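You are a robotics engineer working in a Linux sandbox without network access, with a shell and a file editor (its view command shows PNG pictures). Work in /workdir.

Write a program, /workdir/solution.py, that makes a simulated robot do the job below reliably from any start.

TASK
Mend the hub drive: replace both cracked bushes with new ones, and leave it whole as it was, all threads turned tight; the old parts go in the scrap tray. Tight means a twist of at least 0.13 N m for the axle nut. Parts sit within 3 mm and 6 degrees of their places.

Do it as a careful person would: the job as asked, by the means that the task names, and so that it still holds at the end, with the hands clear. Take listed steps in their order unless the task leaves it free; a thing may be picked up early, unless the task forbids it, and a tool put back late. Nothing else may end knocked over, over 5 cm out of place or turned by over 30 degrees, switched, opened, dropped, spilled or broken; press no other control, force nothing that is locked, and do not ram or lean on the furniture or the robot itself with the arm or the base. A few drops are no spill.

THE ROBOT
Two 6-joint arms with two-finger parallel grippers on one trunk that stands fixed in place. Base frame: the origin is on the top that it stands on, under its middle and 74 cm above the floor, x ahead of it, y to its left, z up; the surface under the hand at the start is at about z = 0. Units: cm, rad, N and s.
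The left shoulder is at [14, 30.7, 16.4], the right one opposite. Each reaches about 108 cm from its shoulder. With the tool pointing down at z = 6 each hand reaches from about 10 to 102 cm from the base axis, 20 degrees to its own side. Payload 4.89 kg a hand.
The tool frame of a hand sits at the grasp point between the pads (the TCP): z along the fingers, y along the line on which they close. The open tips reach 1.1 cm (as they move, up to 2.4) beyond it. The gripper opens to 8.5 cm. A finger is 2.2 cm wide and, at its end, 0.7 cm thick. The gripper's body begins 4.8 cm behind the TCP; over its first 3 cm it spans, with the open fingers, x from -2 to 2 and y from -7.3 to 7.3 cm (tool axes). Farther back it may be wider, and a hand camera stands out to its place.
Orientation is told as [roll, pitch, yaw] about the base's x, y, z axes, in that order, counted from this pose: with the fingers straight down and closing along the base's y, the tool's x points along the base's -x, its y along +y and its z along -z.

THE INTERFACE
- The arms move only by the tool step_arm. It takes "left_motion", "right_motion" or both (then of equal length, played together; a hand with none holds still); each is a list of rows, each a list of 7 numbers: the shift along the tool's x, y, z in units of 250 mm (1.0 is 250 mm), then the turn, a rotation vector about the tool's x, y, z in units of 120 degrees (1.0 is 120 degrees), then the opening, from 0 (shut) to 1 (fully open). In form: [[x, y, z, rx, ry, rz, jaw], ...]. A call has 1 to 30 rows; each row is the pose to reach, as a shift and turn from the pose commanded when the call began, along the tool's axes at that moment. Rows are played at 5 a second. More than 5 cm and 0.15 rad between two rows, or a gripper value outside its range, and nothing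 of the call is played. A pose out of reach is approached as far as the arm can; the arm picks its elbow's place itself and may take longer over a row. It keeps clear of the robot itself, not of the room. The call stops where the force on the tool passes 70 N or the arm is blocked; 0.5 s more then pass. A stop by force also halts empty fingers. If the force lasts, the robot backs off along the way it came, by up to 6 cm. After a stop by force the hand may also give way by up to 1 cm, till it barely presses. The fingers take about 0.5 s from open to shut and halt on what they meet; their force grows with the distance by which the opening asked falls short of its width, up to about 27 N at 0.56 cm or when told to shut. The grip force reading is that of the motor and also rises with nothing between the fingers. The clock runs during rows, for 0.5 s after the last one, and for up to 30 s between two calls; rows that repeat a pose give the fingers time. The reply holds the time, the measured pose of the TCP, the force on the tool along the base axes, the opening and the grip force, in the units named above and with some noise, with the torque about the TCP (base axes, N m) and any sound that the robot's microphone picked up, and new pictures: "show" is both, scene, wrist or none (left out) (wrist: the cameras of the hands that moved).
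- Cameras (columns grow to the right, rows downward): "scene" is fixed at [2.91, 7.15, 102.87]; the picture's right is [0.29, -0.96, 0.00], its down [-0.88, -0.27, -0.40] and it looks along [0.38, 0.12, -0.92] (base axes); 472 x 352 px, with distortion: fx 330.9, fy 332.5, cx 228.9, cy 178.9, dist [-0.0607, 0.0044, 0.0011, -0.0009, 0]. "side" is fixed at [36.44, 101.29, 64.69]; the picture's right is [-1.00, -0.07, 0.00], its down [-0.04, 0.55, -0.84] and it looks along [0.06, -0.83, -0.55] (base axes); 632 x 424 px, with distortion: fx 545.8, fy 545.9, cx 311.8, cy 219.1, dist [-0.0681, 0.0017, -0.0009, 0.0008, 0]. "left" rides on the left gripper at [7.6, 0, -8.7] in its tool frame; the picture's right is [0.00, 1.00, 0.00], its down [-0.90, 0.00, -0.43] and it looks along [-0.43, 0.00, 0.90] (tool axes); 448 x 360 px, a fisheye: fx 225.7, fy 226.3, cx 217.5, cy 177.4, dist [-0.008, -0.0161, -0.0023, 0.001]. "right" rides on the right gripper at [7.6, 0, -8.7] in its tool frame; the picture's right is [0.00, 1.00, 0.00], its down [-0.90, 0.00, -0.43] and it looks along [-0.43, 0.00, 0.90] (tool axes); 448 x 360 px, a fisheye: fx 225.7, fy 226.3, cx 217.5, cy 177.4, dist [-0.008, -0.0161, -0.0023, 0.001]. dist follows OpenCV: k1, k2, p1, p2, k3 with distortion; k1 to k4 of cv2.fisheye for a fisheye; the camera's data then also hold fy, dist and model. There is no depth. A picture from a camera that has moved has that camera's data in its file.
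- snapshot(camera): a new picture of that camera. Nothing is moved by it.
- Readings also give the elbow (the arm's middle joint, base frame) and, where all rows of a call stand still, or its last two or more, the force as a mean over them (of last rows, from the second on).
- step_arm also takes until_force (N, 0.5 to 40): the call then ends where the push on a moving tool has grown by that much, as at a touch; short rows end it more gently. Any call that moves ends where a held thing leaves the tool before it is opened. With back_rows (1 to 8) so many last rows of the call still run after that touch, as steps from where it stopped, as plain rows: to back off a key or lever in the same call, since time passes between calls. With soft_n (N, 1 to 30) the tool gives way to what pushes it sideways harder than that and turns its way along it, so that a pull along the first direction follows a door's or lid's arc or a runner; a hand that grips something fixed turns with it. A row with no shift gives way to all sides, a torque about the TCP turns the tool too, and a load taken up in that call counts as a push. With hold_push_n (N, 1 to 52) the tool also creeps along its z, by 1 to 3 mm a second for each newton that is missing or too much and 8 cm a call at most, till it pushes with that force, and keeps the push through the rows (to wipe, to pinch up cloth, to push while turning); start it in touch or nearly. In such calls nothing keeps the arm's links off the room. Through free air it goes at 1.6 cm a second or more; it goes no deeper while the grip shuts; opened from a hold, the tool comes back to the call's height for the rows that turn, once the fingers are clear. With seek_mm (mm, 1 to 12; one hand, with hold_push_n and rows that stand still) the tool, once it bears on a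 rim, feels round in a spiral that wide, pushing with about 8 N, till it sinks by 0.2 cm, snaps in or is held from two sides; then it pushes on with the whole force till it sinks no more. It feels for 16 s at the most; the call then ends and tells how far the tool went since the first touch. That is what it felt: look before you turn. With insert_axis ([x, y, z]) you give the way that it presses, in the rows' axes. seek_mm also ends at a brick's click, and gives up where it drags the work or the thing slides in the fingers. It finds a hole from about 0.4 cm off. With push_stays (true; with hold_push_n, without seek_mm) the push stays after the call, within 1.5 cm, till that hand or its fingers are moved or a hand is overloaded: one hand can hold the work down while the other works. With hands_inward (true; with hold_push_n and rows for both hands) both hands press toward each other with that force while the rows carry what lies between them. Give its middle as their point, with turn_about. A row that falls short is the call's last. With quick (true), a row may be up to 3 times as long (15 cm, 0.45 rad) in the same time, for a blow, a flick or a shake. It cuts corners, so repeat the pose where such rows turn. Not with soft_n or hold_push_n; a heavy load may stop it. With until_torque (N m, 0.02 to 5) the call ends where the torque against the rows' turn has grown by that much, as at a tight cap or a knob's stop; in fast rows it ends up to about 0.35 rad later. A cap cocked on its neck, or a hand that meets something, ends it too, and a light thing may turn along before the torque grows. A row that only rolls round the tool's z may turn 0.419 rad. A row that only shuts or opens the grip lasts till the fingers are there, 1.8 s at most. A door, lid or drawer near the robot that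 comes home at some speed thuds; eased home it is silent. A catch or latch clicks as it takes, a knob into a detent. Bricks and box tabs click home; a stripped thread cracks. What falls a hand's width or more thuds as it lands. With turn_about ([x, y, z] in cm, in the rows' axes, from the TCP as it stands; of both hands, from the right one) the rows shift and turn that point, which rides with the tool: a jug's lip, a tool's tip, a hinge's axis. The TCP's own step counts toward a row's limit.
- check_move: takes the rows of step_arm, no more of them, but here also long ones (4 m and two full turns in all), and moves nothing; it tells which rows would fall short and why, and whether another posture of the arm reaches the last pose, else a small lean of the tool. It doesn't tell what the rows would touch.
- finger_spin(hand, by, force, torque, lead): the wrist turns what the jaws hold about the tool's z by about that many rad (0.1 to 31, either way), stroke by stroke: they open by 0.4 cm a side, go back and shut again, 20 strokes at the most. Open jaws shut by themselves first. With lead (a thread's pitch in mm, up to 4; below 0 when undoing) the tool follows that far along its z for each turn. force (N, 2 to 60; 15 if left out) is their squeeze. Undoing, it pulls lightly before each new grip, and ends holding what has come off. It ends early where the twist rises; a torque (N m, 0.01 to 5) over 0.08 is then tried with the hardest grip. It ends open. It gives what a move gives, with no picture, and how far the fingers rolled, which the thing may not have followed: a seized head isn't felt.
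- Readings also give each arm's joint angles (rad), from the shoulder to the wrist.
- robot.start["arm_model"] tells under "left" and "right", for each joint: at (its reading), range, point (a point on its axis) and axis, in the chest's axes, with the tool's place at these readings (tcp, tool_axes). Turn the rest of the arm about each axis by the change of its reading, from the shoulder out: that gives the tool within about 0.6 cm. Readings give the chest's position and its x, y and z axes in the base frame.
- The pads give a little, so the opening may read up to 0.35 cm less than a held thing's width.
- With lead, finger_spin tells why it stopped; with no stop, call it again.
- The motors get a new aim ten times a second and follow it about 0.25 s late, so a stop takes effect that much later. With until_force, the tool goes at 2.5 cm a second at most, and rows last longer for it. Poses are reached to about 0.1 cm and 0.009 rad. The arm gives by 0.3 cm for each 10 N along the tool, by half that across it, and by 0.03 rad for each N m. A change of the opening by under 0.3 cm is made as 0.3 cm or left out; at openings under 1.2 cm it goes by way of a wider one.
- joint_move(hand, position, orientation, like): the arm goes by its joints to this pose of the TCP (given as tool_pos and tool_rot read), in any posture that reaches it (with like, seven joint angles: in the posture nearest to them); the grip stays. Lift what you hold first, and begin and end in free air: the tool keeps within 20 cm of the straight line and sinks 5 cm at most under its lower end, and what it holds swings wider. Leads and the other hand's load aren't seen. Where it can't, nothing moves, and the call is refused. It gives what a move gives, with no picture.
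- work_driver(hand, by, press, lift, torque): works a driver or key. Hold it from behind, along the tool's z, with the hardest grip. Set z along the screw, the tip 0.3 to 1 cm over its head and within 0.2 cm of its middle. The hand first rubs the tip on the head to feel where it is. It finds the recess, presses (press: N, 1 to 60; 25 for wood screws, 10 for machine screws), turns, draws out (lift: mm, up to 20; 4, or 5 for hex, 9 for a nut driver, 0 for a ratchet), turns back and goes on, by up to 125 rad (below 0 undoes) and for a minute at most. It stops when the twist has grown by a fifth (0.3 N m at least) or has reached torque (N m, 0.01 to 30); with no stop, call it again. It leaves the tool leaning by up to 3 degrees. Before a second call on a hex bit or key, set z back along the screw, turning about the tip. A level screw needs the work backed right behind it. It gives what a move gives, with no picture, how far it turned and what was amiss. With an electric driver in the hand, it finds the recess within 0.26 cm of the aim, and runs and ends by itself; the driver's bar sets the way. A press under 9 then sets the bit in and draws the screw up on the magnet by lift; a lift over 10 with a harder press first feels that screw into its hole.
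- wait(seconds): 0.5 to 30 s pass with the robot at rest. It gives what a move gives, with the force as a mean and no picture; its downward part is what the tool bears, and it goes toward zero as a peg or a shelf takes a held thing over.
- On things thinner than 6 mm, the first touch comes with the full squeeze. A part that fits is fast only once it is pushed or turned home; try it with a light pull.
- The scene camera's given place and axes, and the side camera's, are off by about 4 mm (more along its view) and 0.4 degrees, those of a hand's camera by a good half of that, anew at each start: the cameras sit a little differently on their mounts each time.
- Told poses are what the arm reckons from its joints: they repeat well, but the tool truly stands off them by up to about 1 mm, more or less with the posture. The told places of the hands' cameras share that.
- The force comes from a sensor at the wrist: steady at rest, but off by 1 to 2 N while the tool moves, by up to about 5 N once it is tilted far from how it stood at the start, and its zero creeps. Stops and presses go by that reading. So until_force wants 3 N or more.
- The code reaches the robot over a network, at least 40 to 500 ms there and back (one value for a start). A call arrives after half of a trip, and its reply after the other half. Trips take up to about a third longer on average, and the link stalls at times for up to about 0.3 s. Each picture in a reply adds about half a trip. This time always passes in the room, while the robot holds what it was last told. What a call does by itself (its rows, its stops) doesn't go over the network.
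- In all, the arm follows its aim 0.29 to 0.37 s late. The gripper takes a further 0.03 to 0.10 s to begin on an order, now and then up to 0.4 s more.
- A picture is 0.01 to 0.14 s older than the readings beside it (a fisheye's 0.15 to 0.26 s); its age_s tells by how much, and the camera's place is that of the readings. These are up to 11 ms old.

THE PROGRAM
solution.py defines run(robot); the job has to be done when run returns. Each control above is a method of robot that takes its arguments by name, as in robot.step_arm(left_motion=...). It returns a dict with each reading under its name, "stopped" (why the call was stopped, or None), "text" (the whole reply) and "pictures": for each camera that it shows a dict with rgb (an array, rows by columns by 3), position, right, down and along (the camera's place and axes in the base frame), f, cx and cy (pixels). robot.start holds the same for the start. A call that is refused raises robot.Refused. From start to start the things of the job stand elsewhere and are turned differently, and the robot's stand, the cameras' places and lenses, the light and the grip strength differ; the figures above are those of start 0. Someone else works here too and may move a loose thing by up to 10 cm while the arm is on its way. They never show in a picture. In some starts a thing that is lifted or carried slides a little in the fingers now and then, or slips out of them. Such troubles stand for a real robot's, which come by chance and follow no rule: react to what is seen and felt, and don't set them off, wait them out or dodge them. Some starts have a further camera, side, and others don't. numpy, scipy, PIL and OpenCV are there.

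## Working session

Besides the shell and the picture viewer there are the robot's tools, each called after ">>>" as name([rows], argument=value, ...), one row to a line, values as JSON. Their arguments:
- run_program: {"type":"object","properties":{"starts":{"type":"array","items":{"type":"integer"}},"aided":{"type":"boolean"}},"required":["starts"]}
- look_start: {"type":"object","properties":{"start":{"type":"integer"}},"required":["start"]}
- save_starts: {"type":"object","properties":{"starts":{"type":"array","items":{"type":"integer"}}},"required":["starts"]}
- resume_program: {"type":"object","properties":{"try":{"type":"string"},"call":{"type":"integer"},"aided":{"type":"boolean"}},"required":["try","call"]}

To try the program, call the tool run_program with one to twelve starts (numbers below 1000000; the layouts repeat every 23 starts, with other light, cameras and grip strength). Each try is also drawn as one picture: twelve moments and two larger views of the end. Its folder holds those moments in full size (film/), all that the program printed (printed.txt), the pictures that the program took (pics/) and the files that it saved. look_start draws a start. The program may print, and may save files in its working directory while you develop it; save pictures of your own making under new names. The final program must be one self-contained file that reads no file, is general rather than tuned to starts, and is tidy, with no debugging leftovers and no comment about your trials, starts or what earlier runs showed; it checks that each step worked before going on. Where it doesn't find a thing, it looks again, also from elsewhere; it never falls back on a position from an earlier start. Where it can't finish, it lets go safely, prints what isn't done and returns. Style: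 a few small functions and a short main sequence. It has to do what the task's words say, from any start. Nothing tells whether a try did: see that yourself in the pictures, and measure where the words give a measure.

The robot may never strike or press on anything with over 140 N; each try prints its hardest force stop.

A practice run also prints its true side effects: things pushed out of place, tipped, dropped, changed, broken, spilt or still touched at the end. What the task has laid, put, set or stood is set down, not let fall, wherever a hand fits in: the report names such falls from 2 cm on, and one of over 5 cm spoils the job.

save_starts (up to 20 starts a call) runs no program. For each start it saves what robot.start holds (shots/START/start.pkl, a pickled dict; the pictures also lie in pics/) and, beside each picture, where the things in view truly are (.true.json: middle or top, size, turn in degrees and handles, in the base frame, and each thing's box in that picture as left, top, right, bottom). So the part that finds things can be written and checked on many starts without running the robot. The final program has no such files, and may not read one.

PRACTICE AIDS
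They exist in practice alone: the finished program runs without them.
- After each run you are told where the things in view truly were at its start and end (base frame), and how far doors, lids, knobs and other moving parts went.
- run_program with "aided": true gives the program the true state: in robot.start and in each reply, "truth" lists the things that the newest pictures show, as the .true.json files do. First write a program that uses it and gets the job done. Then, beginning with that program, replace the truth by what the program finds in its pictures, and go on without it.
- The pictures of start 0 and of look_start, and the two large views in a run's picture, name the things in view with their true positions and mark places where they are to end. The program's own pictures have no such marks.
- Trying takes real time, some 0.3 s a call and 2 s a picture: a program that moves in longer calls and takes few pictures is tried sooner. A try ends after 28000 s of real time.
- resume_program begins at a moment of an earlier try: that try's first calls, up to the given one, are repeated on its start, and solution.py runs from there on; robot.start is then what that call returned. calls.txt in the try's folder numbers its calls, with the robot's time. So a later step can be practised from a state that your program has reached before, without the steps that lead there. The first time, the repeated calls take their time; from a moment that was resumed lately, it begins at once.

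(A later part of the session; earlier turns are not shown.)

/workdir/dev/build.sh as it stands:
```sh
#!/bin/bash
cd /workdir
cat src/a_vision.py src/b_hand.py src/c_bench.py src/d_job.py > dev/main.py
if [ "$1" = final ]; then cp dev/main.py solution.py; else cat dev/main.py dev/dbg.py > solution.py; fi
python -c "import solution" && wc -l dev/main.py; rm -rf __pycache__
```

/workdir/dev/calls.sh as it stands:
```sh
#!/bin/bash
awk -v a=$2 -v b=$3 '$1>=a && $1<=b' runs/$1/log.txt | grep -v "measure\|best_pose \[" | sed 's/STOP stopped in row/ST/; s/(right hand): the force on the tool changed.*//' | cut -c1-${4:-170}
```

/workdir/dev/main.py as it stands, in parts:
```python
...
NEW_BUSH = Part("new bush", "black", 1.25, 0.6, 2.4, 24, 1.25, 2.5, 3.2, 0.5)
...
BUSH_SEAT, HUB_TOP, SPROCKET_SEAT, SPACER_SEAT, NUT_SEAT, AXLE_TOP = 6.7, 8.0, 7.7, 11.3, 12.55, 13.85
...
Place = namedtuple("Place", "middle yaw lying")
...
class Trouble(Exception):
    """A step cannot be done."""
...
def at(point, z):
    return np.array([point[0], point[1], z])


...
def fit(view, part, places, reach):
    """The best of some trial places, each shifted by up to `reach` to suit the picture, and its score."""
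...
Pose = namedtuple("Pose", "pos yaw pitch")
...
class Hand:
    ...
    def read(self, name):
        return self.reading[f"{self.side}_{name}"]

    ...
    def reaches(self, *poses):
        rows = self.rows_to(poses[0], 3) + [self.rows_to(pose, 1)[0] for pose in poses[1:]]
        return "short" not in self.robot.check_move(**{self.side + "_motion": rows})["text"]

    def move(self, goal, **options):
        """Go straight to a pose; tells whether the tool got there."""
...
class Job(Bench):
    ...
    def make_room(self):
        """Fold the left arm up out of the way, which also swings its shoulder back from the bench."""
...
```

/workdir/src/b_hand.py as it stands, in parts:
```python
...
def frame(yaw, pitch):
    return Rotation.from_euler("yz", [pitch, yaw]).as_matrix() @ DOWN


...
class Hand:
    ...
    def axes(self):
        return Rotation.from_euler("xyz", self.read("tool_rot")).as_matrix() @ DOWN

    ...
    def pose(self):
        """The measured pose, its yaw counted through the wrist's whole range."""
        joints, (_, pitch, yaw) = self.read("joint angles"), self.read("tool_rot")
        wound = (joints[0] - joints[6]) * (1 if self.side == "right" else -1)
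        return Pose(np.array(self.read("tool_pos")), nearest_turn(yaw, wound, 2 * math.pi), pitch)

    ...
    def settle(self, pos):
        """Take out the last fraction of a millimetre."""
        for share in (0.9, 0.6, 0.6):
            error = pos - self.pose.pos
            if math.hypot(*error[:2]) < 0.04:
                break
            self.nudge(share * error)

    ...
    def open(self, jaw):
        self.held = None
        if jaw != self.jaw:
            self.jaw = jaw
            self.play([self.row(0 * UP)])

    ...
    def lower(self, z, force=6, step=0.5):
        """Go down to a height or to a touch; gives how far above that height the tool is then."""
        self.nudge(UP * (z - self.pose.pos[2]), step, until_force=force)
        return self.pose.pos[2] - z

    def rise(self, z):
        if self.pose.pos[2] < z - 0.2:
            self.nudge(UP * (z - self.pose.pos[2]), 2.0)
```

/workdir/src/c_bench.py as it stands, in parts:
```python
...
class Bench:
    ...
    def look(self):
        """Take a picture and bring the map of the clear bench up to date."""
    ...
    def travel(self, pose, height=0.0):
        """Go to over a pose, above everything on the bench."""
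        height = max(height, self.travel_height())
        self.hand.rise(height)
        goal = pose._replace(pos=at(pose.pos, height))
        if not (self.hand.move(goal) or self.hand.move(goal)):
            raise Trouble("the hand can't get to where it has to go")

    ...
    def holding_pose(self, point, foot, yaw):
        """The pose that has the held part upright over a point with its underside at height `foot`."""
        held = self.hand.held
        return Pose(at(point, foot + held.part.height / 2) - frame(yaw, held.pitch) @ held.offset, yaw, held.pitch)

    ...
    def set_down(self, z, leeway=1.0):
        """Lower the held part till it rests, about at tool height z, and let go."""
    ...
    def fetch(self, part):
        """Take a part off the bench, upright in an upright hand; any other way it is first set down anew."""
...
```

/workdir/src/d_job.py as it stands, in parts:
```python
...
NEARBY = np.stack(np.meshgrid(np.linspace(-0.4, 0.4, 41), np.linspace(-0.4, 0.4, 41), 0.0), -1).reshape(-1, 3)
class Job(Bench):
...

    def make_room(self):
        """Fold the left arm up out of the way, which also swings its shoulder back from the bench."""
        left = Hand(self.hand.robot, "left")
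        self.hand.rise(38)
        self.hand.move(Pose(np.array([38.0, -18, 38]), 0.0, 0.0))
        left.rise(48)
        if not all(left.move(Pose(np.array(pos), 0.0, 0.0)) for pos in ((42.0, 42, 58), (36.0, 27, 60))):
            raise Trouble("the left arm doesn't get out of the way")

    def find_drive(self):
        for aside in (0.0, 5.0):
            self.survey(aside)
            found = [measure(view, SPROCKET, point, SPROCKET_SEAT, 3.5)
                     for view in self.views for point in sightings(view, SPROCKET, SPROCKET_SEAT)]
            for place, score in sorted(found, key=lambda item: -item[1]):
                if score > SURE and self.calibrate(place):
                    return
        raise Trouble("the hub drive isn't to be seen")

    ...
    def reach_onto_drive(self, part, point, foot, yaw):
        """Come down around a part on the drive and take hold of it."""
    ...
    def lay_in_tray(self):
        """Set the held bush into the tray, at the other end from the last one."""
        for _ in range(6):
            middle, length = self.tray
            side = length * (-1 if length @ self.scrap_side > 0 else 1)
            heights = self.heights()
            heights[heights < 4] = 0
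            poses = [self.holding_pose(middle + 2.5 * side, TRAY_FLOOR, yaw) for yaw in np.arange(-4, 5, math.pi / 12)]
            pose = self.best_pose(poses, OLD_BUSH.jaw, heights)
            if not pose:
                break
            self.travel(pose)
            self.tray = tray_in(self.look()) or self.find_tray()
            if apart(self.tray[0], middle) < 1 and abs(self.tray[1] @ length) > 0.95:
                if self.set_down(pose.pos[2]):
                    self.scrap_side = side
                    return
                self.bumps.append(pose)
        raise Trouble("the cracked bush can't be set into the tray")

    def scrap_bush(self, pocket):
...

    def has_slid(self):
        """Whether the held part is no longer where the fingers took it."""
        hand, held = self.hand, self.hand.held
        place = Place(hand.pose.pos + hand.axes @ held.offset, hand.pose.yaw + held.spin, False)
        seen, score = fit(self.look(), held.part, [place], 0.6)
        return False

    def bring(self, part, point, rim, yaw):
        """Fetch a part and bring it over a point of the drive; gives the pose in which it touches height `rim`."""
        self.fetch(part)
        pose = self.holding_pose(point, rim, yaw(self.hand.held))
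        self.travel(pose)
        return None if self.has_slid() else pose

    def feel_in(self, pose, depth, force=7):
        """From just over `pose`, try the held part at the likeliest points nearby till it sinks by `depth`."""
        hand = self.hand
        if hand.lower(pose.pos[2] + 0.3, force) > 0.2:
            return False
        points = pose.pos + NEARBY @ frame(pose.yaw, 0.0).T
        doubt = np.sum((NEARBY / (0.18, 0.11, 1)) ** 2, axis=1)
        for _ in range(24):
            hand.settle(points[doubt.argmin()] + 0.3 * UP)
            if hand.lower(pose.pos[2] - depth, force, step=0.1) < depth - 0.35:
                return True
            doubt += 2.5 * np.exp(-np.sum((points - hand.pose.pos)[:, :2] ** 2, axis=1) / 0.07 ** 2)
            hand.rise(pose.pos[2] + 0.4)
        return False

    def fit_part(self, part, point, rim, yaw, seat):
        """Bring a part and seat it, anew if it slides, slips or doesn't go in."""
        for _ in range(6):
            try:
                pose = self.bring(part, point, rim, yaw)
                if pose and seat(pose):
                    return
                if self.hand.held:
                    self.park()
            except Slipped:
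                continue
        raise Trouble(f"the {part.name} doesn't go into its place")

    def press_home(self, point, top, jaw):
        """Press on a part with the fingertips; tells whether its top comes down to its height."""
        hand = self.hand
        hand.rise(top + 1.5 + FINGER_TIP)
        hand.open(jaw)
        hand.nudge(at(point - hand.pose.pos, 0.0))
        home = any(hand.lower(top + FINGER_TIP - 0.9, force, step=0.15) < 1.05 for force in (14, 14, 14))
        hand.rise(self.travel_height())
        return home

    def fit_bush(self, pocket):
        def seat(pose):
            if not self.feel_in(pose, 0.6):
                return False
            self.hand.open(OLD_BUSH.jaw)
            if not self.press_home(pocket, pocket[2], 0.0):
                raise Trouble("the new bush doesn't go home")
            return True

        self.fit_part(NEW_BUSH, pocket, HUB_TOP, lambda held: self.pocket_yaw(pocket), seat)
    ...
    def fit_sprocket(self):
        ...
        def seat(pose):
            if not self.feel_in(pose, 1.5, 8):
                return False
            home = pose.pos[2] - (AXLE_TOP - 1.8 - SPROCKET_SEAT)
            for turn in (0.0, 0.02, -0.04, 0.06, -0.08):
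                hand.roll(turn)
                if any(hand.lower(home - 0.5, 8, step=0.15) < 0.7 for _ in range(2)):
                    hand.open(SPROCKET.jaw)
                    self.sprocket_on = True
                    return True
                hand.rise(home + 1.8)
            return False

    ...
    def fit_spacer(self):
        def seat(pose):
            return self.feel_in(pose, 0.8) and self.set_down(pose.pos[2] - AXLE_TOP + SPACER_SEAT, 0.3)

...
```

```bash
cd /workdir && n=$(grep "> fit_sprocket" runs/020_start3/log.txt | head -1 | awk '{print $1}'); dev/calls.sh 020_start3 $((n+8)) $((n+60)) 170 | grep -v "seen\|find\|best_pose\|PIC"
```

```text
 200   404       fit sprocket [Pl([ 18.77 -14.17   1.8 ],0.00,False),0.95] from Pl([ 18.73 -14.19   1.8 ],0.00,False)
 201   406       . r [18.77, -14.19, 8.0] [0.002, 0.0, 0.784] F [-0.2, 1.7, 0.3] Tz -0.01 gap 6.02  
 202   408       . r [18.77, -14.2, 4.7] [-0.006, -0.004, 0.784] F [0.2, 1.9, 0.3] Tz -0.02 gap 6.02 {'until_force': 6} 
 202   408       > take_hold sprocket Pl([ 18.77 -14.17   1.8 ],0.00,False)
 203   409        . r [18.77, -14.2, 4.7] [-0.006, -0.002, 0.784] F [-0.5, 1.7, 0.5] Tz -0.02 gap 4.03  
 203   409       < take_hold True
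 203   409      < pick True
 204   412     . r [18.81, -14.24, 19.59] [-0.006, -0.004, 0.784] F [-0.8, 2.2, -4.9] Tz -0.01 gap 4.03  
 205   414     . r [31.46, 3.14, 19.46] [0.002, 0.0, 0.784] F [-1.2, 1.4, -5.0] Tz -0.02 gap 4.03  
 205   414     > has_slid
 206   414      . TRUE chain sprocket (31.4, 3.1, 16.6) -90.0 0
 206   414      fit sprocket [Pl([31.42  3.08 16.56],0.00,False),0.70] from Pl([31.46  3.15 16.56],0.00,False)
 206   414     < has_slid False
 206   414    < bring Po([31.5   3.01 16.75],0.78,-0.00)
 206   414    > feel_in Po([31.5   3.01 16.75],0.78,-0.00) 1.50 8
 207   417     . r [31.44, 3.11, 17.08] [0.002, 0.001, 0.784] F [-0.4, 2.0, -4.0] Tz -0.02 gap 4.03 {'until_force': 8} 
 208   418     . r [31.52, 2.99, 17.03] [0.002, 0.001, 0.784] F [-0.4, 2.1, -4.2] Tz -0.01 gap 4.03  
 209   422     . r [31.5, 3.01, 15.3] [0.002, 0.001, 0.784] F [-0.6, 2.2, -4.1] Tz 0.0 gap 4.03 {'until_force': 8} 
 209   422    < feel_in True
 210   424    . r [31.5, 3.01, 15.3] [0.002, 0.001, 0.784] F [-0.7, 1.9, -4.0] Tz 0.0 gap 4.03  
 211   425    . r [31.5, 3.01, 15.3] [0.002, 0.0, 0.784] F [-0.2, 2.0, -2.3] Tz -0.02 gap 4.03 {'until_force': 8} ST 4 
 212   427    . r [31.5, 3.01, 15.3] [0.002, 0.0, 0.784] F [-0.3, 1.9, -2.1] Tz -0.01 gap 4.03 {'until_force': 8} ST 4 
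 213   428    . r [31.51, 3.01, 15.3] [0.0, 0.0, 0.809] F [0.0, 2.3, -3.0] Tz -0.01 gap 4.03  
 214   429    . r [31.51, 3.01, 15.3] [0.002, 0.002, 0.809] F [0.0, 2.6, -2.4] Tz -0.02 gap 4.03 {'until_force': 8} ST 4 
 215   431    . r [31.51, 3.01, 15.3] [0.002, 0.002, 0.809] F [-0.1, 2.5, -2.4] Tz -0.01 gap 4.03 {'until_force': 8} ST 4 
 216   432    . r [31.51, 3.01, 15.29] [0.002, 0.0, 0.773] F [-0.4, 1.8, -2.9] Tz 0.0 gap 4.03  
 217   434    . r [31.51, 3.01, 15.29] [0.002, 0.0, 0.773] F [-0.5, 2.0, -2.2] Tz -0.01 gap 4.03 {'until_force': 8} ST 5 
 218   435    . r [31.51, 3.01, 15.29] [0.002, 0.0, 0.773] F [0.0, 2.1, -2.0] Tz 0.0 gap 4.03 {'until_force': 8} ST 4 
 219   436    . r [31.51, 3.01, 15.29] [0.0, 0.0, 0.827] F [-0.1, 1.4, -2.7] Tz 0.0 gap 4.03  
 220   438    . r [31.51, 3.01, 15.29] [0.0, 0.0, 0.827] F [-0.2, 1.7, -2.0] Tz 0.0 gap 4.03 {'until_force': 8} ST 4 
 221   440    . r [31.51, 3.01, 15.29] [0.0, 0.0, 0.827] F [0.0, 2.1, -2.2] Tz -0.01 gap 4.03 {'until_force': 8} ST 4 
 222   441    . r [31.51, 3.01, 15.29] [0.0, 0.0, 0.75] F [-0.7, 1.9, -2.8] Tz -0.02 gap 4.03  
 223   442    . r [31.51, 3.01, 15.29] [0.0, 0.0, 0.75] F [-0.2, 1.8, -2.8] Tz -0.01 gap 4.03 {'until_force': 8} ST 4 
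 224   444    . r [31.51, 3.01, 15.29] [0.0, 0.0, 0.752] F [-0.3, 1.6, -2.7] Tz -0.02 gap 4.03 {'until_force': 8} ST 4 
 224   444    > park
 226   446     . r [31.48, 2.99, 19.65] [0.0, 0.002, 0.75] F [-0.8, 1.8, -5.4] Tz -0.04 gap 4.03  
 227   448     . r [42.99, -18.53, 19.58] [0.0, 0.0, 0.712] F [-0.9, 2.5, -4.3] Tz -0.01 gap 4.03  
 227   448     > set_down 4.70
 228   454      . r [42.97, -18.54, 5.97] [0.0, 0.0, 0.711] F [-0.6, 1.6, -4.3] Tz -0.01 gap 4.03 {'until_force': 9} 
 229   458      . r [42.95, -18.54, 4.7] [-0.003, 0.0, 0.71] F [-1.0, 2.0, -2.2] Tz -0.03 gap 4.03 {'until_force': 7} ST 12 
 230   459      . r [42.95, -18.54, 4.7] [0.004, 0.004, 0.71] F [-0.5, 1.2, 0.2] Tz -0.02 gap 5.92  
 231   460      . r [42.94, -18.54, 9.29] [0.004, 0.004, 0.71] F [-0.3, 1.5, -0.2] Tz -0.03 gap 5.92  
 231   460     < set_down True
 231   460    > bring sprocket [31.51  3.02  0.  ] 12.05 fn
 231   460     > fetch sprocket
 231   460      > pick sprocket
 233   462        . r [42.91, -18.57, 17.29] [0.004, 0.004, 0.71] F [-0.7, 1.8, -0.6] Tz -0.04 gap 5.92  
 234   464        . r [43.03, -18.46, 17.29] [-0.003, 0.0, 0.71] F [-0.6, 1.8, -0.6] Tz -0.03 gap 5.92  
 235   464        . TRUE chain sprocket (42.9, -18.6, 1.8) -94.0 0
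 237   466       . r [42.91, -18.54, 17.19] [-0.003, 0.0, 0.719] F [-0.5, 2.3, 0.1] Tz -0.03 gap 5.92  
 238   470       . r [42.82, -18.48, 7.96] [-0.003, 0.0, 0.719] F [-0.7, 1.6, 0.1] Tz -0.02 gap 5.92 {'until_force': 6} 
 239   470       fit sprocket [Pl([ 42.91 -18.55   1.8 ],-0.07,False),0.95] from Pl([ 42.88 -18.56   1.8 ],-0.07,False)
 240   472       . r [42.9, -18.62, 7.95] [-0.003, 0.0, 0.719] F [-0.6, 1.9, 0.6] Tz -0.03 gap 5.92  
 241   474       . r [42.92, -18.59, 4.75] [0.003, 0.004, 0.71] F [-0.9, 1.4, 0.1] Tz -0.02 gap 5.92 {'until_force': 6} 
 241   474       > take_hold sprocket Pl([ 42.91 -18.55   1.8 ],-0.07,False)
 242   476        . r [42.9, -18.59, 4.75] [0.003, 0.005, 0.71] F [-1.4, 1.2, 1.9] Tz -0.03 gap 4.03  
 242   476       < take_hold True
 242   476      < pick True
 243   479     . r [42.89, -18.62, 19.62] [0.002, 0.002, 0.71] F [-0.1, 2.1, -4.8] Tz -0.04 gap 4.03  
 244   481     . r [31.37, 2.93, 19.55] [-0.002, -0.005, 0.787] F [-0.7, 1.4, -4.1] Tz -0.02 gap 4.03  
 244   481     > has_slid
 245   481      . TRUE chain sprocket (31.3, 2.9, 16.6) -90.0 1
 245   481      fit sprocket [Pl([31.37  2.98 16.6 ],0.01,False),0.66] from Pl([31.42  2.97 16.6 ],0.01,False)
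 245   481     < has_slid False
 245   481    < bring Po([31.48  2.98 16.8 ],0.78,0.00)
 245   481    > feel_in Po([31.48  2.98 16.8 ],0.78,0.00) 1.50 8
 246   484     . r [31.35, 2.94, 17.13] [-0.002, -0.005, 0.787] F [-0.5, 2.0, -4.6] Tz -0.02 gap 4.03 {'until_force': 8} 
 247   485     . r [31.43, 2.92, 17.08] [-0.002, -0.005, 0.787] F [-0.4, 1.9, -3.7] Tz -0.02 gap 4.03  
 248   486     . r [31.44, 3.03, 17.15] [-0.002, -0.005, 0.787] F [-0.4, 2.0, -4.6] Tz -0.02 gap 4.03  
 249   487     . r [31.57, 3.0, 17.08] [-0.002, -0.005, 0.787] F [-0.8, 1.9, -4.2] Tz -0.02 gap 4.03  
 250   492     . r [31.53, 2.99, 15.3] [-0.002, -0.005, 0.787] F [-0.7, 1.9, -4.6] Tz -0.02 gap 4.03 {'until_force': 8} 
 250   492    < feel_in True
 251   493    . r [31.52, 2.99, 15.3] [-0.002, -0.005, 0.787] F [-0.7, 2.0, -4.4] Tz -0.02 gap 4.03  
 252   497    . r [31.48, 2.99, 13.6] [-0.002, -0.005, 0.787] F [-0.8, 1.6, -4.2] Tz -0.03 gap 4.03 {'until_force': 8} ST 15 
```

```bash
cd /workdir && grep -n "PIC" runs/020_start3/log.txt | sed -n 14,24p | cut -c1-60; ls runs/020_start3/pics/*right.png | sed -n 14,24p; python - <<'EOF'
import cv2,glob
fs=sorted(glob.glob('/workdir/runs/020_start3/pics/*right.png'))
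import numpy as np
ims=[cv2.resize(cv2.imread(f)[40:240,120:320],None,fx=2,fy=2,interpolation=cv2.INTER_CUBIC) for f in fs[9:15]]
cv2.imwrite('/tmp/m.png',np.vstack([np.hstack(ims[:3]),np.hstack(ims[3:])]))
EOF
```

```text
236: 139   297        . PIC 139
246: 143   304       . PIC 143
258: 149   314      . PIC 149
287: 161   340         . PIC 161
290: 163   344         . PIC 163
292: 165   346         . PIC 165
294: 167   348         . PIC 167
305: 171   354        . PIC 171
314: 175   361       . PIC 175
325: 181   372      . PIC 181
356: 196   397        . PIC 196
runs/020_start3/pics/160_right.png
runs/020_start3/pics/170_right.png
runs/020_start3/pics/175_right.png
runs/020_start3/pics/181_right.png
runs/020_start3/pics/195_right.png
runs/020_start3/pics/197_right.png
runs/020_start3/pics/199_right.png
runs/020_start3/pics/201_right.png
runs/020_start3/pics/206_right.png
runs/020_start3/pics/210_right.png
runs/020_start3/pics/216_right.png
```

View /tmp/m.png

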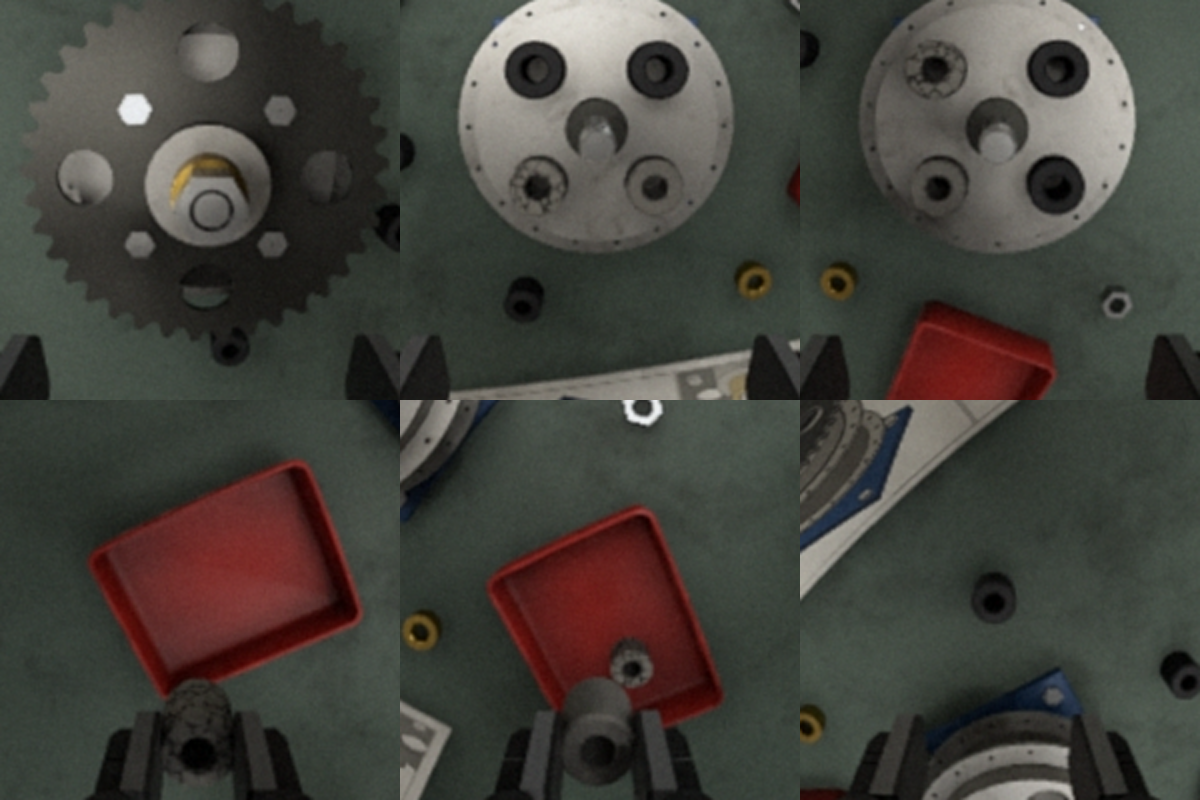

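```bash
cd /workdir && cat dev/main.py > solution.py && cat >> solution.py <<'EOF'

def run(robot):
    job = Job(robot)
    job.make_room()
    hand = job.hand
    left = Hand(robot, "left"); left.reading = hand.reading = robot.wait(seconds=0.5)
    print(left.read("joint angles"), left.read("elbow"))
    hand.move(Pose(np.array([25.0, 10, 20]), 1.0, 0.0))
    def scan():
        for p in ((11.1, 13.9), (9.4, 15.7), (12.8, 12.1), (9, 19), (6, 14)):
            print(p, "".join("+" if hand.reaches(Pose(at(p, 18), y, 0), Pose(at(p, 3.7), y, 0)) else "." for y in np.arange(-1.5, 4.1, 0.5)))
    scan()
    for goal in ((30, 20, 65), (28, 10, 66), (22, 20, 66)):
        ok = left.reaches(Pose(np.array(goal, float), 0, 0))
        print(goal, ok)
        if ok:
            left.move(Pose(np.array(goal, float), 0, 0)); print(left.read("joint angles"), left.read("elbow")); scan()
EOF
```

```text
(no output)
```

>>> run_program(starts=[1])

```text
start 1: the program ran to its end; ended at 47 s after 253 calls; force stops 0; side effects: none; picture: runs/021_start1/film.png
truly, at the start (base frame, cm): new bush middle [22.4, -8.3, 1.2], turned 107.0 degrees; new bush middle [36.6, 3.0, 1.2], turned -161.0 degrees; chain sprocket middle [31.5, 18.0, 9.5], turned -90.0 degrees; axle spacer middle [31.5, 18.0, 11.9], turned -90.0 degrees; axle nut middle [31.5, 18.0, 13.2], turned -90.0 degrees; scrap top [11.1, 13.9, 0.4], turned -47.0 degrees; leaflet middle [56.8, 9.2, 13.3], turned -102.0 degrees; scrap tray middle [11.1, 13.9, 1.8], turned -47.0 degrees
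truly, at the end (base frame, cm): new bush middle [22.4, -8.3, 1.2], turned 107.0 degrees; new bush middle [36.6, 3.0, 1.2], turned -161.0 degrees; chain sprocket middle [31.5, 18.0, 9.5], turned -90.0 degrees; axle spacer middle [31.5, 18.0, 11.9], turned -90.0 degrees; axle nut middle [31.5, 18.0, 13.2], turned -90.0 degrees; scrap top [11.1, 13.9, 0.4], turned -47.0 degrees; scrap tray middle [11.1, 13.9, 1.8], turned -47.0 degrees; leaflet middle [56.8, 9.2, 13.3], turned -102.0 degrees; blue plug middle [39.4, -26.6, 0.7], turned -90.0 degrees; blue lead middle [28.6, -29.0, 0.3]
[0.052, -0.201, 0.0, 1.042, 0.841, 1.573, 0.054] [-2.5, 41.71, 58.0]
(11.1, 13.9) ..++.+++++.+
(9.4, 15.7) ............
(12.8, 12.1) +.++++++++++
(9, 19) ............
(6, 14) .....++++...
(30, 20, 65) True
[0.314, -0.113, 0.0, 0.785, 0.672, 1.569, 0.311] [1.19, 42.81, 58.6]
(11.1, 13.9) +.++++++++++
(9.4, 15.7) ...+.+++++..
(12.8, 12.1) ++++++++++++
(9, 19) ............
(6, 14) ..+..+++++.+
(28, 10, 66) True
[0.616, 0.072, 0.0, 0.569, 0.639, 1.569, 0.611] [8.11, 39.69, 58.8]
(11.1, 13.9) ++++++++++++
(9.4, 15.7) ++++++++++++
(12.8, 12.1) ++++++++++++
(9, 19) +..+++++++++
(6, 14) ++++++++++++
(22, 20, 66) True
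[0.426, -0.208, 0.0, 0.813, 0.606, 1.567, 0.422] [-2.3, 44.99, 57.99]
(11.1, 13.9) ++++++++++++
(9.4, 15.7) ...+++++++++
(12.8, 12.1) ++++++++++++
(9, 19) ......+..+..
(6, 14) ..++++++++++
```

```bash
cd /workdir && cat dev/main.py > solution.py && cat >> solution.py <<'EOF'

def run(robot):
    job = Job(robot)
    job.make_room()
    hand = job.hand
    left = Hand(robot, "left"); left.reading = hand.reading = robot.wait(seconds=0.5)
    hand.move(Pose(np.array([25.0, 10, 20]), 1.0, 0.0))
    def scan():
        for p in ((9.4, 15.7), (9, 19), (14, 26), (20, 32), (28, 35), (40, 36)):
            print(p, "".join("+" if hand.reaches(Pose(at(p, 18), y, 0), Pose(at(p, 3.7), y, 0)) else "." for y in np.arange(-1.5, 4.1, 0.8)), end=" ")
        print()
        for z in (30, 36, 42):
            print(z, "".join("+" if hand.reaches(Pose(at(p, z), 0, pitch)) else "." for p in ((38, 10), (26, 14), (21, 9), (35, 3), (35, 18), (28, 10), (20, 20)) for pitch in (0, 0.35)), end=" ")
        print()
    for goal in ((28, 10, 66), (28, 10, 76), (28, 10, 84), (28, 0, 80)):
        ok = left.reaches(Pose(np.array(goal, float), 0, 0))
        print(goal, ok)
        if ok:
            left.move(Pose(np.array(goal, float), 0, 0)); print(left.read("joint angles"), left.read("elbow")); scan()
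EOF
```

```text
(no output)
```

>>> run_program(starts=[1])

```text
start 1: the program ran to its end; ended at 26 s after 96 calls; force stops 0; side effects: none; picture: runs/022_start1/film.png
truly, at the start (base frame, cm): new bush middle [22.4, -8.3, 1.2], turned 107.0 degrees; new bush middle [36.6, 3.0, 1.2], turned -161.0 degrees; chain sprocket middle [31.5, 18.0, 9.5], turned -90.0 degrees; axle spacer middle [31.5, 18.0, 11.9], turned -90.0 degrees; axle nut middle [31.5, 18.0, 13.2], turned -90.0 degrees; scrap top [11.1, 13.9, 0.4], turned -47.0 degrees; leaflet middle [56.8, 9.2, 13.3], turned -102.0 degrees; scrap tray middle [11.1, 13.9, 1.8], turned -47.0 degrees
truly, at the end (base frame, cm): new bush middle [22.4, -8.3, 1.2], turned 107.0 degrees; new bush middle [36.6, 3.0, 1.2], turned -161.0 degrees; chain sprocket middle [31.5, 18.0, 9.5], turned -90.0 degrees; axle spacer middle [31.5, 18.0, 11.9], turned -90.0 degrees; axle nut middle [31.5, 18.0, 13.2], turned -90.0 degrees; scrap top [11.1, 13.9, 0.4], turned -47.0 degrees; scrap tray middle [11.1, 13.9, 1.8], turned -47.0 degrees; leaflet middle [56.8, 9.2, 13.3], turned -102.0 degrees; blue plug middle [39.4, -26.6, 0.7], turned -90.0 degrees; blue lead middle [28.6, -29.0, 0.3]
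(28, 10, 66) True
[0.613, 0.072, 0.0, 0.564, 0.635, 1.564, 0.606] [8.09, 39.71, 58.8]
(9.4, 15.7) +++++++ (9, 19) +.+++++ (14, 26) +..++++ (20, 32) +.+++++ (28, 35) +++++++ (40, 36) +++++++ 
30 ++++++++++++++ 36 ++..++++++++.+ 42 .+..+..+...... 
(28, 10, 76) False
(28, 10, 84) False
(28, 0, 80) False
```

```bash
cd /workdir && python - <<'EOF'
p='src/d_job.py'; s=open(p).read()
def swap(name, nxt, new):
    global s
    old=s[s.index(f"    def {name}("):s.index(f"    def {nxt}(")]
    s=s.replace(old,new)
swap("make_room","find_drive",'''    def make_room(self):
        """Fold the left arm up out of the way, which also swings its shoulder back from the bench."""
        left = Hand(self.hand.robot, "left")
        self.hand.rise(38)
        self.hand.move(Pose(np.array([38.0, -18, 38]), 0.0, 0.0))
        left.rise(48)
        for pos in ((42.0, 42, 58), (36.0, 27, 60), (28.0, 10, 66)):
            left.move(Pose(np.array(pos), 0.0, 0.0))
        if left.pose.pos[2] < 56:
            raise Trouble("the left arm doesn't get out of the way")

''')
s=s.replace('''                if self.set_down(pose.pos[2]):
                    self.scrap_side = side
                    return
                self.bumps.append(pose)
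''','''                self.scrap_side = side
                if self.set_down(pose.pos[2]):
                    return
                self.bumps.append(pose)
''')
swap("has_slid","fit_part",'''    def has_slid(self):
        """Look at the held part: allow for a small shift in the fingers, and tell of a large one."""
        hand, held = self.hand, self.hand.held
        place = Place(hand.pose.pos + hand.axes @ held.offset, hand.pose.yaw + held.spin, False)
        seen, score = fit(self.look(), held.part, [place], 0.6)
        shift = hand.axes[:, 0] @ (seen.middle - place.middle)
        hand.held = held._replace(offset=held.offset + (0.7 * shift, 0, 0))
        return abs(shift) > 0.3 or score < 0.5

    def bring(self, part, point, rim, yaw_for):
        """Fetch a part and bring it over a point of the drive; gives the pose in which it touches height `rim`."""
        self.fetch(part)
        yaw = yaw_for(self.hand.held)
        self.travel(self.holding_pose(point, rim, yaw))
        return None if self.has_slid() else self.holding_pose(point, rim, yaw)

    def feel_in(self, pose, depth, force=7):
        """Work the held part down by `depth` from `pose`; where it is stopped, try the likeliest points nearby."""
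        hand = self.hand
        if hand.lower(pose.pos[2] + 0.3, force) > 0.2:
            return False
        points = pose.pos + NEARBY @ frame(pose.yaw, 0.0).T
        doubt = np.sum((NEARBY / (0.18, 0.11, 1)) ** 2, axis=1)
        for _ in range(16):
            hand.settle(at(points[doubt.argmin()], hand.pose.pos[2]))
            if hand.lower(pose.pos[2] - depth, force, step=0.1) < 0.22:
                return True
            away = np.linalg.norm((points - hand.pose.pos)[:, :2], axis=1)
            doubt += 2.5 * np.exp(-(away / 0.07) ** 2) + (away / 0.2) ** 2 * (hand.pose.pos[2] < pose.pos[2] - 0.8)
            hand.rise(hand.pose.pos[2] + 0.45)
        return False

''')
s=s.replace("yaw, seat):\n        \"\"\"Bring a part","yaw_for, seat):\n        \"\"\"Bring a part").replace("pose = self.bring(part, point, rim, yaw)","pose = self.bring(part, point, rim, yaw_for)")
s=s.replace("for force in (14, 14, 14))","for force in (14, 25, 38))")
s=s.replace('''            if not self.press_home(pocket, pocket[2], 0.0):
                raise Trouble("the new bush doesn't go home")
            return True
''','''            if self.press_home(pocket, pocket[2], 0.0):
                return True
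            self.reach_onto_drive(NEW_BUSH, pocket, HUB_TOP - 0.4, pose.yaw)
            return False
''')
s=s.replace("if not self.feel_in(pose, 1.5, 8):","if not self.feel_in(pose, 2.5, 8):")
s=s.replace("self.feel_in(pose, 0.8) and","self.feel_in(pose, 1.9) and")
open(p,'w').write(s)
EOF
dev/build.sh
```

```text
934 dev/main.py
```

>>> run_program(starts=[1,14,9,10,11,12,13,15,16,17,18,19], aided=true)

```text
start 1: the program ran to its end; ended at 655 s after 324 calls; force stops 0; side effects: none; picture: runs/023_start1/film.png
truly, at the start (base frame, cm): new bush middle [22.4, -8.3, 1.2], turned 107.0 degrees; new bush middle [36.6, 3.0, 1.2], turned -161.0 degrees; chain sprocket middle [31.5, 18.0, 9.5], turned -90.0 degrees; axle spacer middle [31.5, 18.0, 11.9], turned -90.0 degrees; axle nut middle [31.5, 18.0, 13.2], turned -90.0 degrees; scrap top [11.1, 13.9, 0.4], turned -47.0 degrees; leaflet middle [56.8, 9.2, 13.3], turned -102.0 degrees; scrap tray middle [11.1, 13.9, 1.8], turned -47.0 degrees
truly, at the end (base frame, cm): new bush middle [34.1, 20.6, 7.9], turned 151.0 degrees; new bush middle [34.0, 15.5, 7.9], turned -71.0 degrees; chain sprocket middle [31.5, 18.0, 9.5], turned -90.0 degrees; axle spacer middle [31.4, 18.0, 11.9], turned -152.0 degrees; axle nut middle [31.5, 18.0, 13.2], turned -121.0 degrees; cracked bush middle [8.8, 15.5, 1.6], turned -94.0 degrees; cracked bush middle [12.8, 12.1, 1.6], turned -94.0 degrees; scrap top [11.1, 13.9, 0.4], turned -47.0 degrees; leaflet middle [56.8, 9.2, 13.3], turned -102.0 degrees; scrap tray middle [11.1, 13.9, 1.8], turned -47.0 degrees
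slips 0

start 14: the program ran to its end; ended at 727 s after 314 calls; force stops 0; side effects: none; picture: runs/023_start14/film.png
truly, at the start (base frame, cm): new bush middle [2.4, -7.7, 1.2], turned 20.0 degrees; new bush middle [30.9, -17.3, 1.2], turned 154.0 degrees; chain sprocket middle [31.5, 8.0, 9.5], turned -90.0 degrees; axle spacer middle [31.5, 8.0, 11.9], turned -90.0 degrees; axle nut middle [31.5, 8.0, 13.2], turned -90.0 degrees; scrap top [27.8, 29.8, 0.4], turned -60.0 degrees; leaflet middle [58.1, 21.6, 13.3], turned -82.0 degrees
truly, at the end (base frame, cm): new bush middle [34.1, 5.5, 7.9], turned -118.0 degrees; chain sprocket middle [31.5, 8.0, 9.5], turned -91.0 degrees; axle spacer middle [31.5, 8.0, 11.9], turned -89.0 degrees; axle nut middle [31.5, 8.0, 13.2], turned 52.0 degrees; cracked bush middle [25.9, 31.9, 1.6], turned -94.0 degrees; cracked bush middle [29.1, 27.7, 1.6], turned -94.0 degrees; scrap top [27.8, 29.8, 0.4], turned -60.0 degrees; leaflet middle [58.1, 21.6, 13.3], turned -82.0 degrees; scrap tray middle [27.8, 29.8, 1.8], turned -60.0 degrees
slips 0

start 9: the program ran to its end; ended at 734 s after 329 calls; force stops 0; side effects: none; picture: runs/023_start9/film.png
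truly, at the start (base frame, cm): new bush middle [20.2, -14.3, 1.2], turned 7.0 degrees; new bush middle [17.4, 4.9, 1.2], turned 108.0 degrees; chain sprocket middle [31.5, 8.0, 9.5], turned -90.0 degrees; axle spacer middle [31.5, 8.0, 11.9], turned -90.0 degrees; axle nut middle [31.5, 8.0, 13.2], turned -90.0 degrees; scrap top [17.3, 16.6, 0.4], turned 148.0 degrees; leaflet middle [55.9, 17.6, 13.3], turned -89.0 degrees; blue plug middle [39.4, -36.6, 0.7], turned -90.0 degrees
truly, at the end (base frame, cm): new bush middle [34.1, 10.6, 7.9], turned 52.0 degrees; new bush middle [34.1, 5.5, 7.9], turned -162.0 degrees; chain sprocket middle [31.5, 8.0, 9.5], turned -90.0 degrees; axle spacer middle [31.4, 8.0, 11.9], turned -58.0 degrees; axle nut middle [31.5, 8.0, 13.2], turned 172.0 degrees; cracked bush middle [15.0, 17.7, 1.6], turned -94.0 degrees; cracked bush middle [19.5, 15.3, 1.6], turned -125.0 degrees; scrap top [17.3, 16.6, 0.4], turned 148.0 degrees; scrap tray middle [17.3, 16.6, 1.8], turned 148.0 degrees; leaflet middle [55.9, 17.6, 13.3], turned -89.0 degrees
slips 0

start 10: the program ran to its end; ended at 699 s after 338 calls; force stops 0; side effects: none; picture: runs/023_start10/film.png
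truly, at the start (base frame, cm): new bush middle [31.6, -4.4, 1.2], turned 86.0 degrees; new bush middle [15.1, 12.9, 1.2], turned 42.0 degrees; chain sprocket middle [31.5, 8.0, 9.5], turned -90.0 degrees; axle spacer middle [31.5, 8.0, 11.9], turned -90.0 degrees; axle nut middle [31.5, 8.0, 13.2], turned -90.0 degrees; scrap top [28.0, 27.2, 0.4], turned -109.0 degrees; leaflet middle [54.8, -2.3, 13.3], turned -88.0 degrees
truly, at the end (base frame, cm): new bush middle [34.0, 5.4, 7.9], turned 147.0 degrees; new bush middle [34.1, 10.5, 7.9], turned 88.0 degrees; chain sprocket middle [31.5, 8.0, 9.5], turned -90.0 degrees; axle spacer middle [31.4, 8.0, 11.9], turned -136.0 degrees; axle nut middle [31.5, 8.0, 13.2], turned 111.0 degrees; cracked bush middle [28.7, 29.3, 1.6], turned -94.0 degrees; cracked bush middle [27.2, 24.9, 1.6], turned -94.0 degrees; scrap top [28.0, 27.2, 0.4], turned -109.0 degrees; leaflet middle [54.8, -2.3, 13.3], turned -88.0 degrees; scrap tray middle [28.0, 27.2, 1.8], turned -109.0 degrees
slips 0

start 11: the program ran to its end; ended at 624 s after 311 calls; force stops 0; side effects: none; picture: runs/023_start11/film.png
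truly, at the start (base frame, cm): new bush middle [35.7, -10.2, 1.2], turned -137.0 degrees; new bush middle [37.6, 17.5, 1.2], turned 135.0 degrees; new bush middle [29.0, 5.5, 7.9], turned -90.0 degrees; chain sprocket middle [31.5, 3.0, 9.5], turned -90.0 degrees; axle spacer middle [31.5, 3.0, 11.9], turned -90.0 degrees; axle nut middle [31.5, 3.0, 13.2], turned -90.0 degrees; cracked bush middle [34.0, 0.5, 7.9], turned -90.0 degrees; scrap top [21.5, 21.3, 0.4], turned -120.0 degrees; leaflet middle [62.4, -4.4, 13.3], turned -87.0 degrees
truly, at the end (base frame, cm): new bush middle [34.1, 0.5, 7.9], turned -91.0 degrees; new bush middle [34.0, 5.6, 7.9], turned -165.0 degrees; new bush middle [29.0, 5.5, 7.9], turned -90.0 degrees; chain sprocket middle [31.5, 3.0, 9.5], turned -90.0 degrees; axle spacer middle [31.5, 2.9, 11.9], turned -48.0 degrees; axle nut middle [31.5, 3.0, 13.2], turned 107.0 degrees; cracked bush middle [22.7, 23.3, 1.6], turned -94.0 degrees; cracked bush middle [20.2, 19.1, 1.6], turned -94.0 degrees; scrap top [21.5, 21.3, 0.4], turned -120.0 degrees; scrap tray middle [21.5, 21.3, 1.8], turned -120.0 degrees; leaflet middle [62.4, -4.4, 13.3], turned -87.0 degrees
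slips 1

start 12: the program ran to its end; ended at 675 s after 320 calls; force stops 0; side effects: none; picture: runs/023_start12/film.png
truly, at the start (base frame, cm): new bush middle [22.3, -15.4, 1.2], turned -11.0 degrees; new bush middle [23.0, -4.2, 1.2], turned 49.0 degrees; chain sprocket middle [31.5, 8.0, 9.5], turned -90.0 degrees; axle spacer middle [31.5, 8.0, 11.9], turned -90.0 degrees; axle nut middle [31.5, 8.0, 13.2], turned -90.0 degrees; scrap top [14.2, 16.3, 0.4], turned -118.0 degrees; leaflet middle [53.4, 7.0, 13.3], turned -100.0 degrees; blue plug middle [39.4, -36.6, 0.7], turned -90.0 degrees
truly, at the end (base frame, cm): new bush middle [34.1, 10.6, 7.9], turned 32.0 degrees; new bush middle [34.0, 5.5, 7.9], turned 151.0 degrees; chain sprocket middle [31.5, 8.0, 9.5], turned -90.0 degrees; axle spacer middle [31.5, 7.9, 11.9], turned -90.0 degrees; axle nut middle [31.5, 8.0, 13.2], turned 113.0 degrees; cracked bush middle [14.9, 18.4, 1.6], turned -94.0 degrees; cracked bush middle [13.1, 14.1, 1.6], turned -94.0 degrees; scrap top [14.2, 16.3, 0.4], turned -118.0 degrees; leaflet middle [53.4, 7.0, 13.3], turned -100.0 degrees; scrap tray middle [14.2, 16.3, 1.8], turned -118.0 degrees
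slips 0

start 13: the program ran to its end; ended at 431 s after 185 calls; force stops 0; side effects: none; picture: runs/023_start13/film.png
truly, at the start (base frame, cm): new bush middle [38.4, -11.0, 1.2], turned -103.0 degrees; new bush middle [40.7, 6.0, 1.2], turned -102.0 degrees; chain sprocket middle [31.5, 3.0, 9.5], turned -90.0 degrees; axle spacer middle [31.5, 3.0, 11.9], turned -90.0 degrees; axle nut middle [31.5, 3.0, 13.2], turned -90.0 degrees; scrap top [26.2, 21.4, 0.4], turned -121.0 degrees; leaflet middle [55.0, -7.3, 13.3], turned -95.0 degrees
truly, at the end (base frame, cm): new bush middle [34.1, 0.5, 7.9], turned -29.0 degrees; new bush middle [40.7, 6.0, 1.2], turned -102.0 degrees; new bush middle [29.0, 5.5, 7.9], turned -90.0 degrees; new bush middle [29.0, 0.5, 7.9], turned -90.0 degrees; chain sprocket middle [19.0, -14.3, 1.8], turned -91.0 degrees; axle spacer middle [18.8, 11.6, 0.7], turned -105.0 degrees; axle nut middle [37.3, 16.3, 0.7], turned 55.0 degrees; cracked bush middle [27.0, 23.4, 1.6], turned -94.0 degrees; cracked bush middle [24.9, 19.4, 1.6], turned -95.0 degrees; scrap top [26.2, 21.4, 0.4], turned -121.0 degrees; leaflet middle [55.0, -7.3, 13.3], turned -95.0 degrees; scrap tray middle [26.2, 21.4, 1.8], turned -121.0 degrees
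Stopped: no new bush is to be found within reach. Not done: swap bushes, build drive
slips 0

start 15: the program ran to its end; ended at 606 s after 310 calls; force stops 0; side effects: none; picture: runs/023_start15/film.png
truly, at the start (base frame, cm): new bush middle [33.2, 14.6, 1.2], turned -160.0 degrees; new bush middle [19.8, 0.4, 1.2], turned 127.0 degrees; chain sprocket middle [31.5, 3.0, 9.5], turned -90.0 degrees; axle spacer middle [31.5, 3.0, 11.9], turned -90.0 degrees; axle nut middle [31.5, 3.0, 13.2], turned -90.0 degrees; scrap top [16.4, 20.3, 0.4], turned -110.0 degrees; leaflet middle [58.7, 3.4, 13.3], turned -96.0 degrees
truly, at the end (base frame, cm): new bush middle [34.1, 0.5, 7.9], turned 64.0 degrees; new bush middle [34.0, 5.6, 7.9], turned 172.0 degrees; chain sprocket middle [31.5, 3.0, 9.5], turned -90.0 degrees; axle spacer middle [31.4, 3.1, 11.9], turned -151.0 degrees; axle nut middle [31.5, 3.0, 13.2], turned 49.0 degrees; cracked bush middle [17.3, 22.6, 1.6], turned -94.0 degrees; cracked bush middle [15.7, 17.9, 1.6], turned -94.0 degrees; scrap top [16.4, 20.3, 0.4], turned -110.0 degrees; leaflet middle [58.7, 3.4, 13.3], turned -96.0 degrees; scrap tray middle [16.4, 20.3, 1.8], turned -110.0 degrees
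slips 2

start 16: the program ran to its end; ended at 665 s after 309 calls; force stops 0; side effects: none; picture: runs/023_start16/film.png
truly, at the start (base frame, cm): new bush middle [20.9, -14.7, 1.2], turned 68.0 degrees; new bush middle [20.6, -6.9, 1.2], turned -125.0 degrees; chain sprocket middle [31.5, 8.0, 9.5], turned -90.0 degrees; axle spacer middle [31.5, 8.0, 11.9], turned -90.0 degrees; axle nut middle [31.5, 8.0, 13.2], turned -90.0 degrees; scrap top [23.0, 22.1, 0.4], turned -85.0 degrees; leaflet middle [56.8, 6.5, 13.3], turned -92.0 degrees
truly, at the end (base frame, cm): new bush middle [34.1, 10.5, 7.9], turned 114.0 degrees; new bush middle [34.0, 5.5, 7.9], turned -81.0 degrees; chain sprocket middle [31.5, 8.0, 9.5], turned -90.0 degrees; axle spacer middle [31.4, 8.0, 11.9], turned -89.0 degrees; axle nut middle [31.5, 8.0, 13.2], turned 48.0 degrees; cracked bush middle [22.9, 24.6, 1.6], turned -94.0 degrees; cracked bush middle [23.2, 19.5, 1.6], turned -49.0 degrees; scrap top [23.0, 22.1, 0.4], turned -85.0 degrees; leaflet middle [56.8, 6.5, 13.3], turned -92.0 degrees; scrap tray middle [23.0, 22.1, 1.8], turned -85.0 degrees
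slips 0

start 17: the program ran to its end; ended at 639 s after 366 calls; force stops 0; side effects: none; picture: runs/023_start17/film.png
truly, at the start (base frame, cm): new bush middle [20.3, -26.7, 1.2], turned -86.0 degrees; new bush middle [23.2, -15.3, 1.2], turned -29.0 degrees; chain sprocket middle [31.5, 3.0, 9.5], turned -90.0 degrees; axle spacer middle [31.5, 3.0, 11.9], turned -90.0 degrees; axle nut middle [31.5, 3.0, 13.2], turned -90.0 degrees; scrap top [16.1, -4.1, 0.4], turned 101.0 degrees; leaflet middle [58.6, 16.7, 13.3], turned -94.0 degrees
truly, at the end (base frame, cm): new bush middle [34.1, 5.6, 7.9], turned -164.0 degrees; new bush middle [34.1, 0.5, 7.9], turned -43.0 degrees; chain sprocket middle [31.5, 3.0, 9.5], turned -90.0 degrees; axle spacer middle [31.4, 3.0, 11.9], turned -152.0 degrees; axle nut middle [31.5, 3.0, 13.2], turned -135.0 degrees; cracked bush middle [15.6, -2.0, 1.6], turned -94.0 degrees; cracked bush middle [16.7, -6.5, 1.6], turned -94.0 degrees; scrap top [16.1, -4.1, 0.4], turned 101.0 degrees; scrap tray middle [16.1, -4.1, 1.8], turned 101.0 degrees; leaflet middle [58.6, 16.7, 13.3], turned -94.0 degrees
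slips 0

start 18: the program ran to its end; ended at 625 s after 304 calls; force stops 0; side effects: none; picture: runs/023_start18/film.png
truly, at the start (base frame, cm): new bush middle [20.9, -11.7, 1.2], turned 105.0 degrees; new bush middle [39.2, -16.3, 1.2], turned 161.0 degrees; chain sprocket middle [31.5, 13.0, 9.5], turned -90.0 degrees; axle spacer middle [31.5, 13.0, 11.9], turned -90.0 degrees; axle nut middle [31.5, 13.0, 13.2], turned -90.0 degrees; scrap top [18.6, 15.8, 0.4], turned -77.0 degrees; leaflet middle [60.1, 6.7, 13.3], turned -101.0 degrees
truly, at the end (base frame, cm): new bush middle [34.1, 10.5, 7.9], turned -150.0 degrees; new bush middle [34.1, 15.5, 7.9], turned -153.0 degrees; chain sprocket middle [31.6, 13.0, 9.5], turned -90.0 degrees; axle spacer middle [31.5, 13.0, 11.9], turned -89.0 degrees; axle nut middle [31.5, 13.0, 13.2], turned 56.0 degrees; cracked bush middle [17.8, 18.3, 1.6], turned -94.0 degrees; cracked bush middle [19.3, 13.5, 1.6], turned -109.0 degrees; scrap top [18.6, 15.8, 0.4], turned -77.0 degrees; scrap tray middle [18.6, 15.8, 1.8], turned -77.0 degrees; leaflet middle [60.1, 6.7, 13.3], turned -101.0 degrees
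slips 0

start 19: the program ran to its end; ended at 622 s after 301 calls; force stops 0; side effects: none; picture: runs/023_start19/film.png
truly, at the start (base frame, cm): new bush middle [18.3, -18.6, 1.2], turned -35.0 degrees; new bush middle [25.8, -9.2, 1.2], turned -3.0 degrees; chain sprocket middle [31.5, 8.0, 9.5], turned -90.0 degrees; axle spacer middle [31.5, 8.0, 11.9], turned -90.0 degrees; axle nut middle [31.5, 8.0, 13.2], turned -90.0 degrees; scrap top [20.4, 24.0, 0.4], turned -106.0 degrees; leaflet middle [55.7, 0.6, 13.3], turned -82.0 degrees; scrap tray middle [20.4, 24.0, 1.8], turned -106.0 degrees
truly, at the end (base frame, cm): new bush middle [34.1, 10.6, 7.9], turned 10.0 degrees; new bush middle [34.1, 5.4, 7.9], turned 88.0 degrees; chain sprocket middle [31.5, 8.0, 9.5], turned -90.0 degrees; axle spacer middle [31.5, 7.9, 11.9], turned -90.0 degrees; axle nut middle [31.5, 8.0, 13.2], turned 49.0 degrees; cracked bush middle [20.8, 26.4, 1.6], turned -94.0 degrees; cracked bush middle [19.8, 21.7, 1.6], turned -94.0 degrees; scrap top [20.4, 24.0, 0.4], turned -106.0 degrees; leaflet middle [55.7, 0.6, 13.3], turned -82.0 degrees; scrap tray middle [20.4, 24.0, 1.8], turned -106.0 degrees
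slips 0
```

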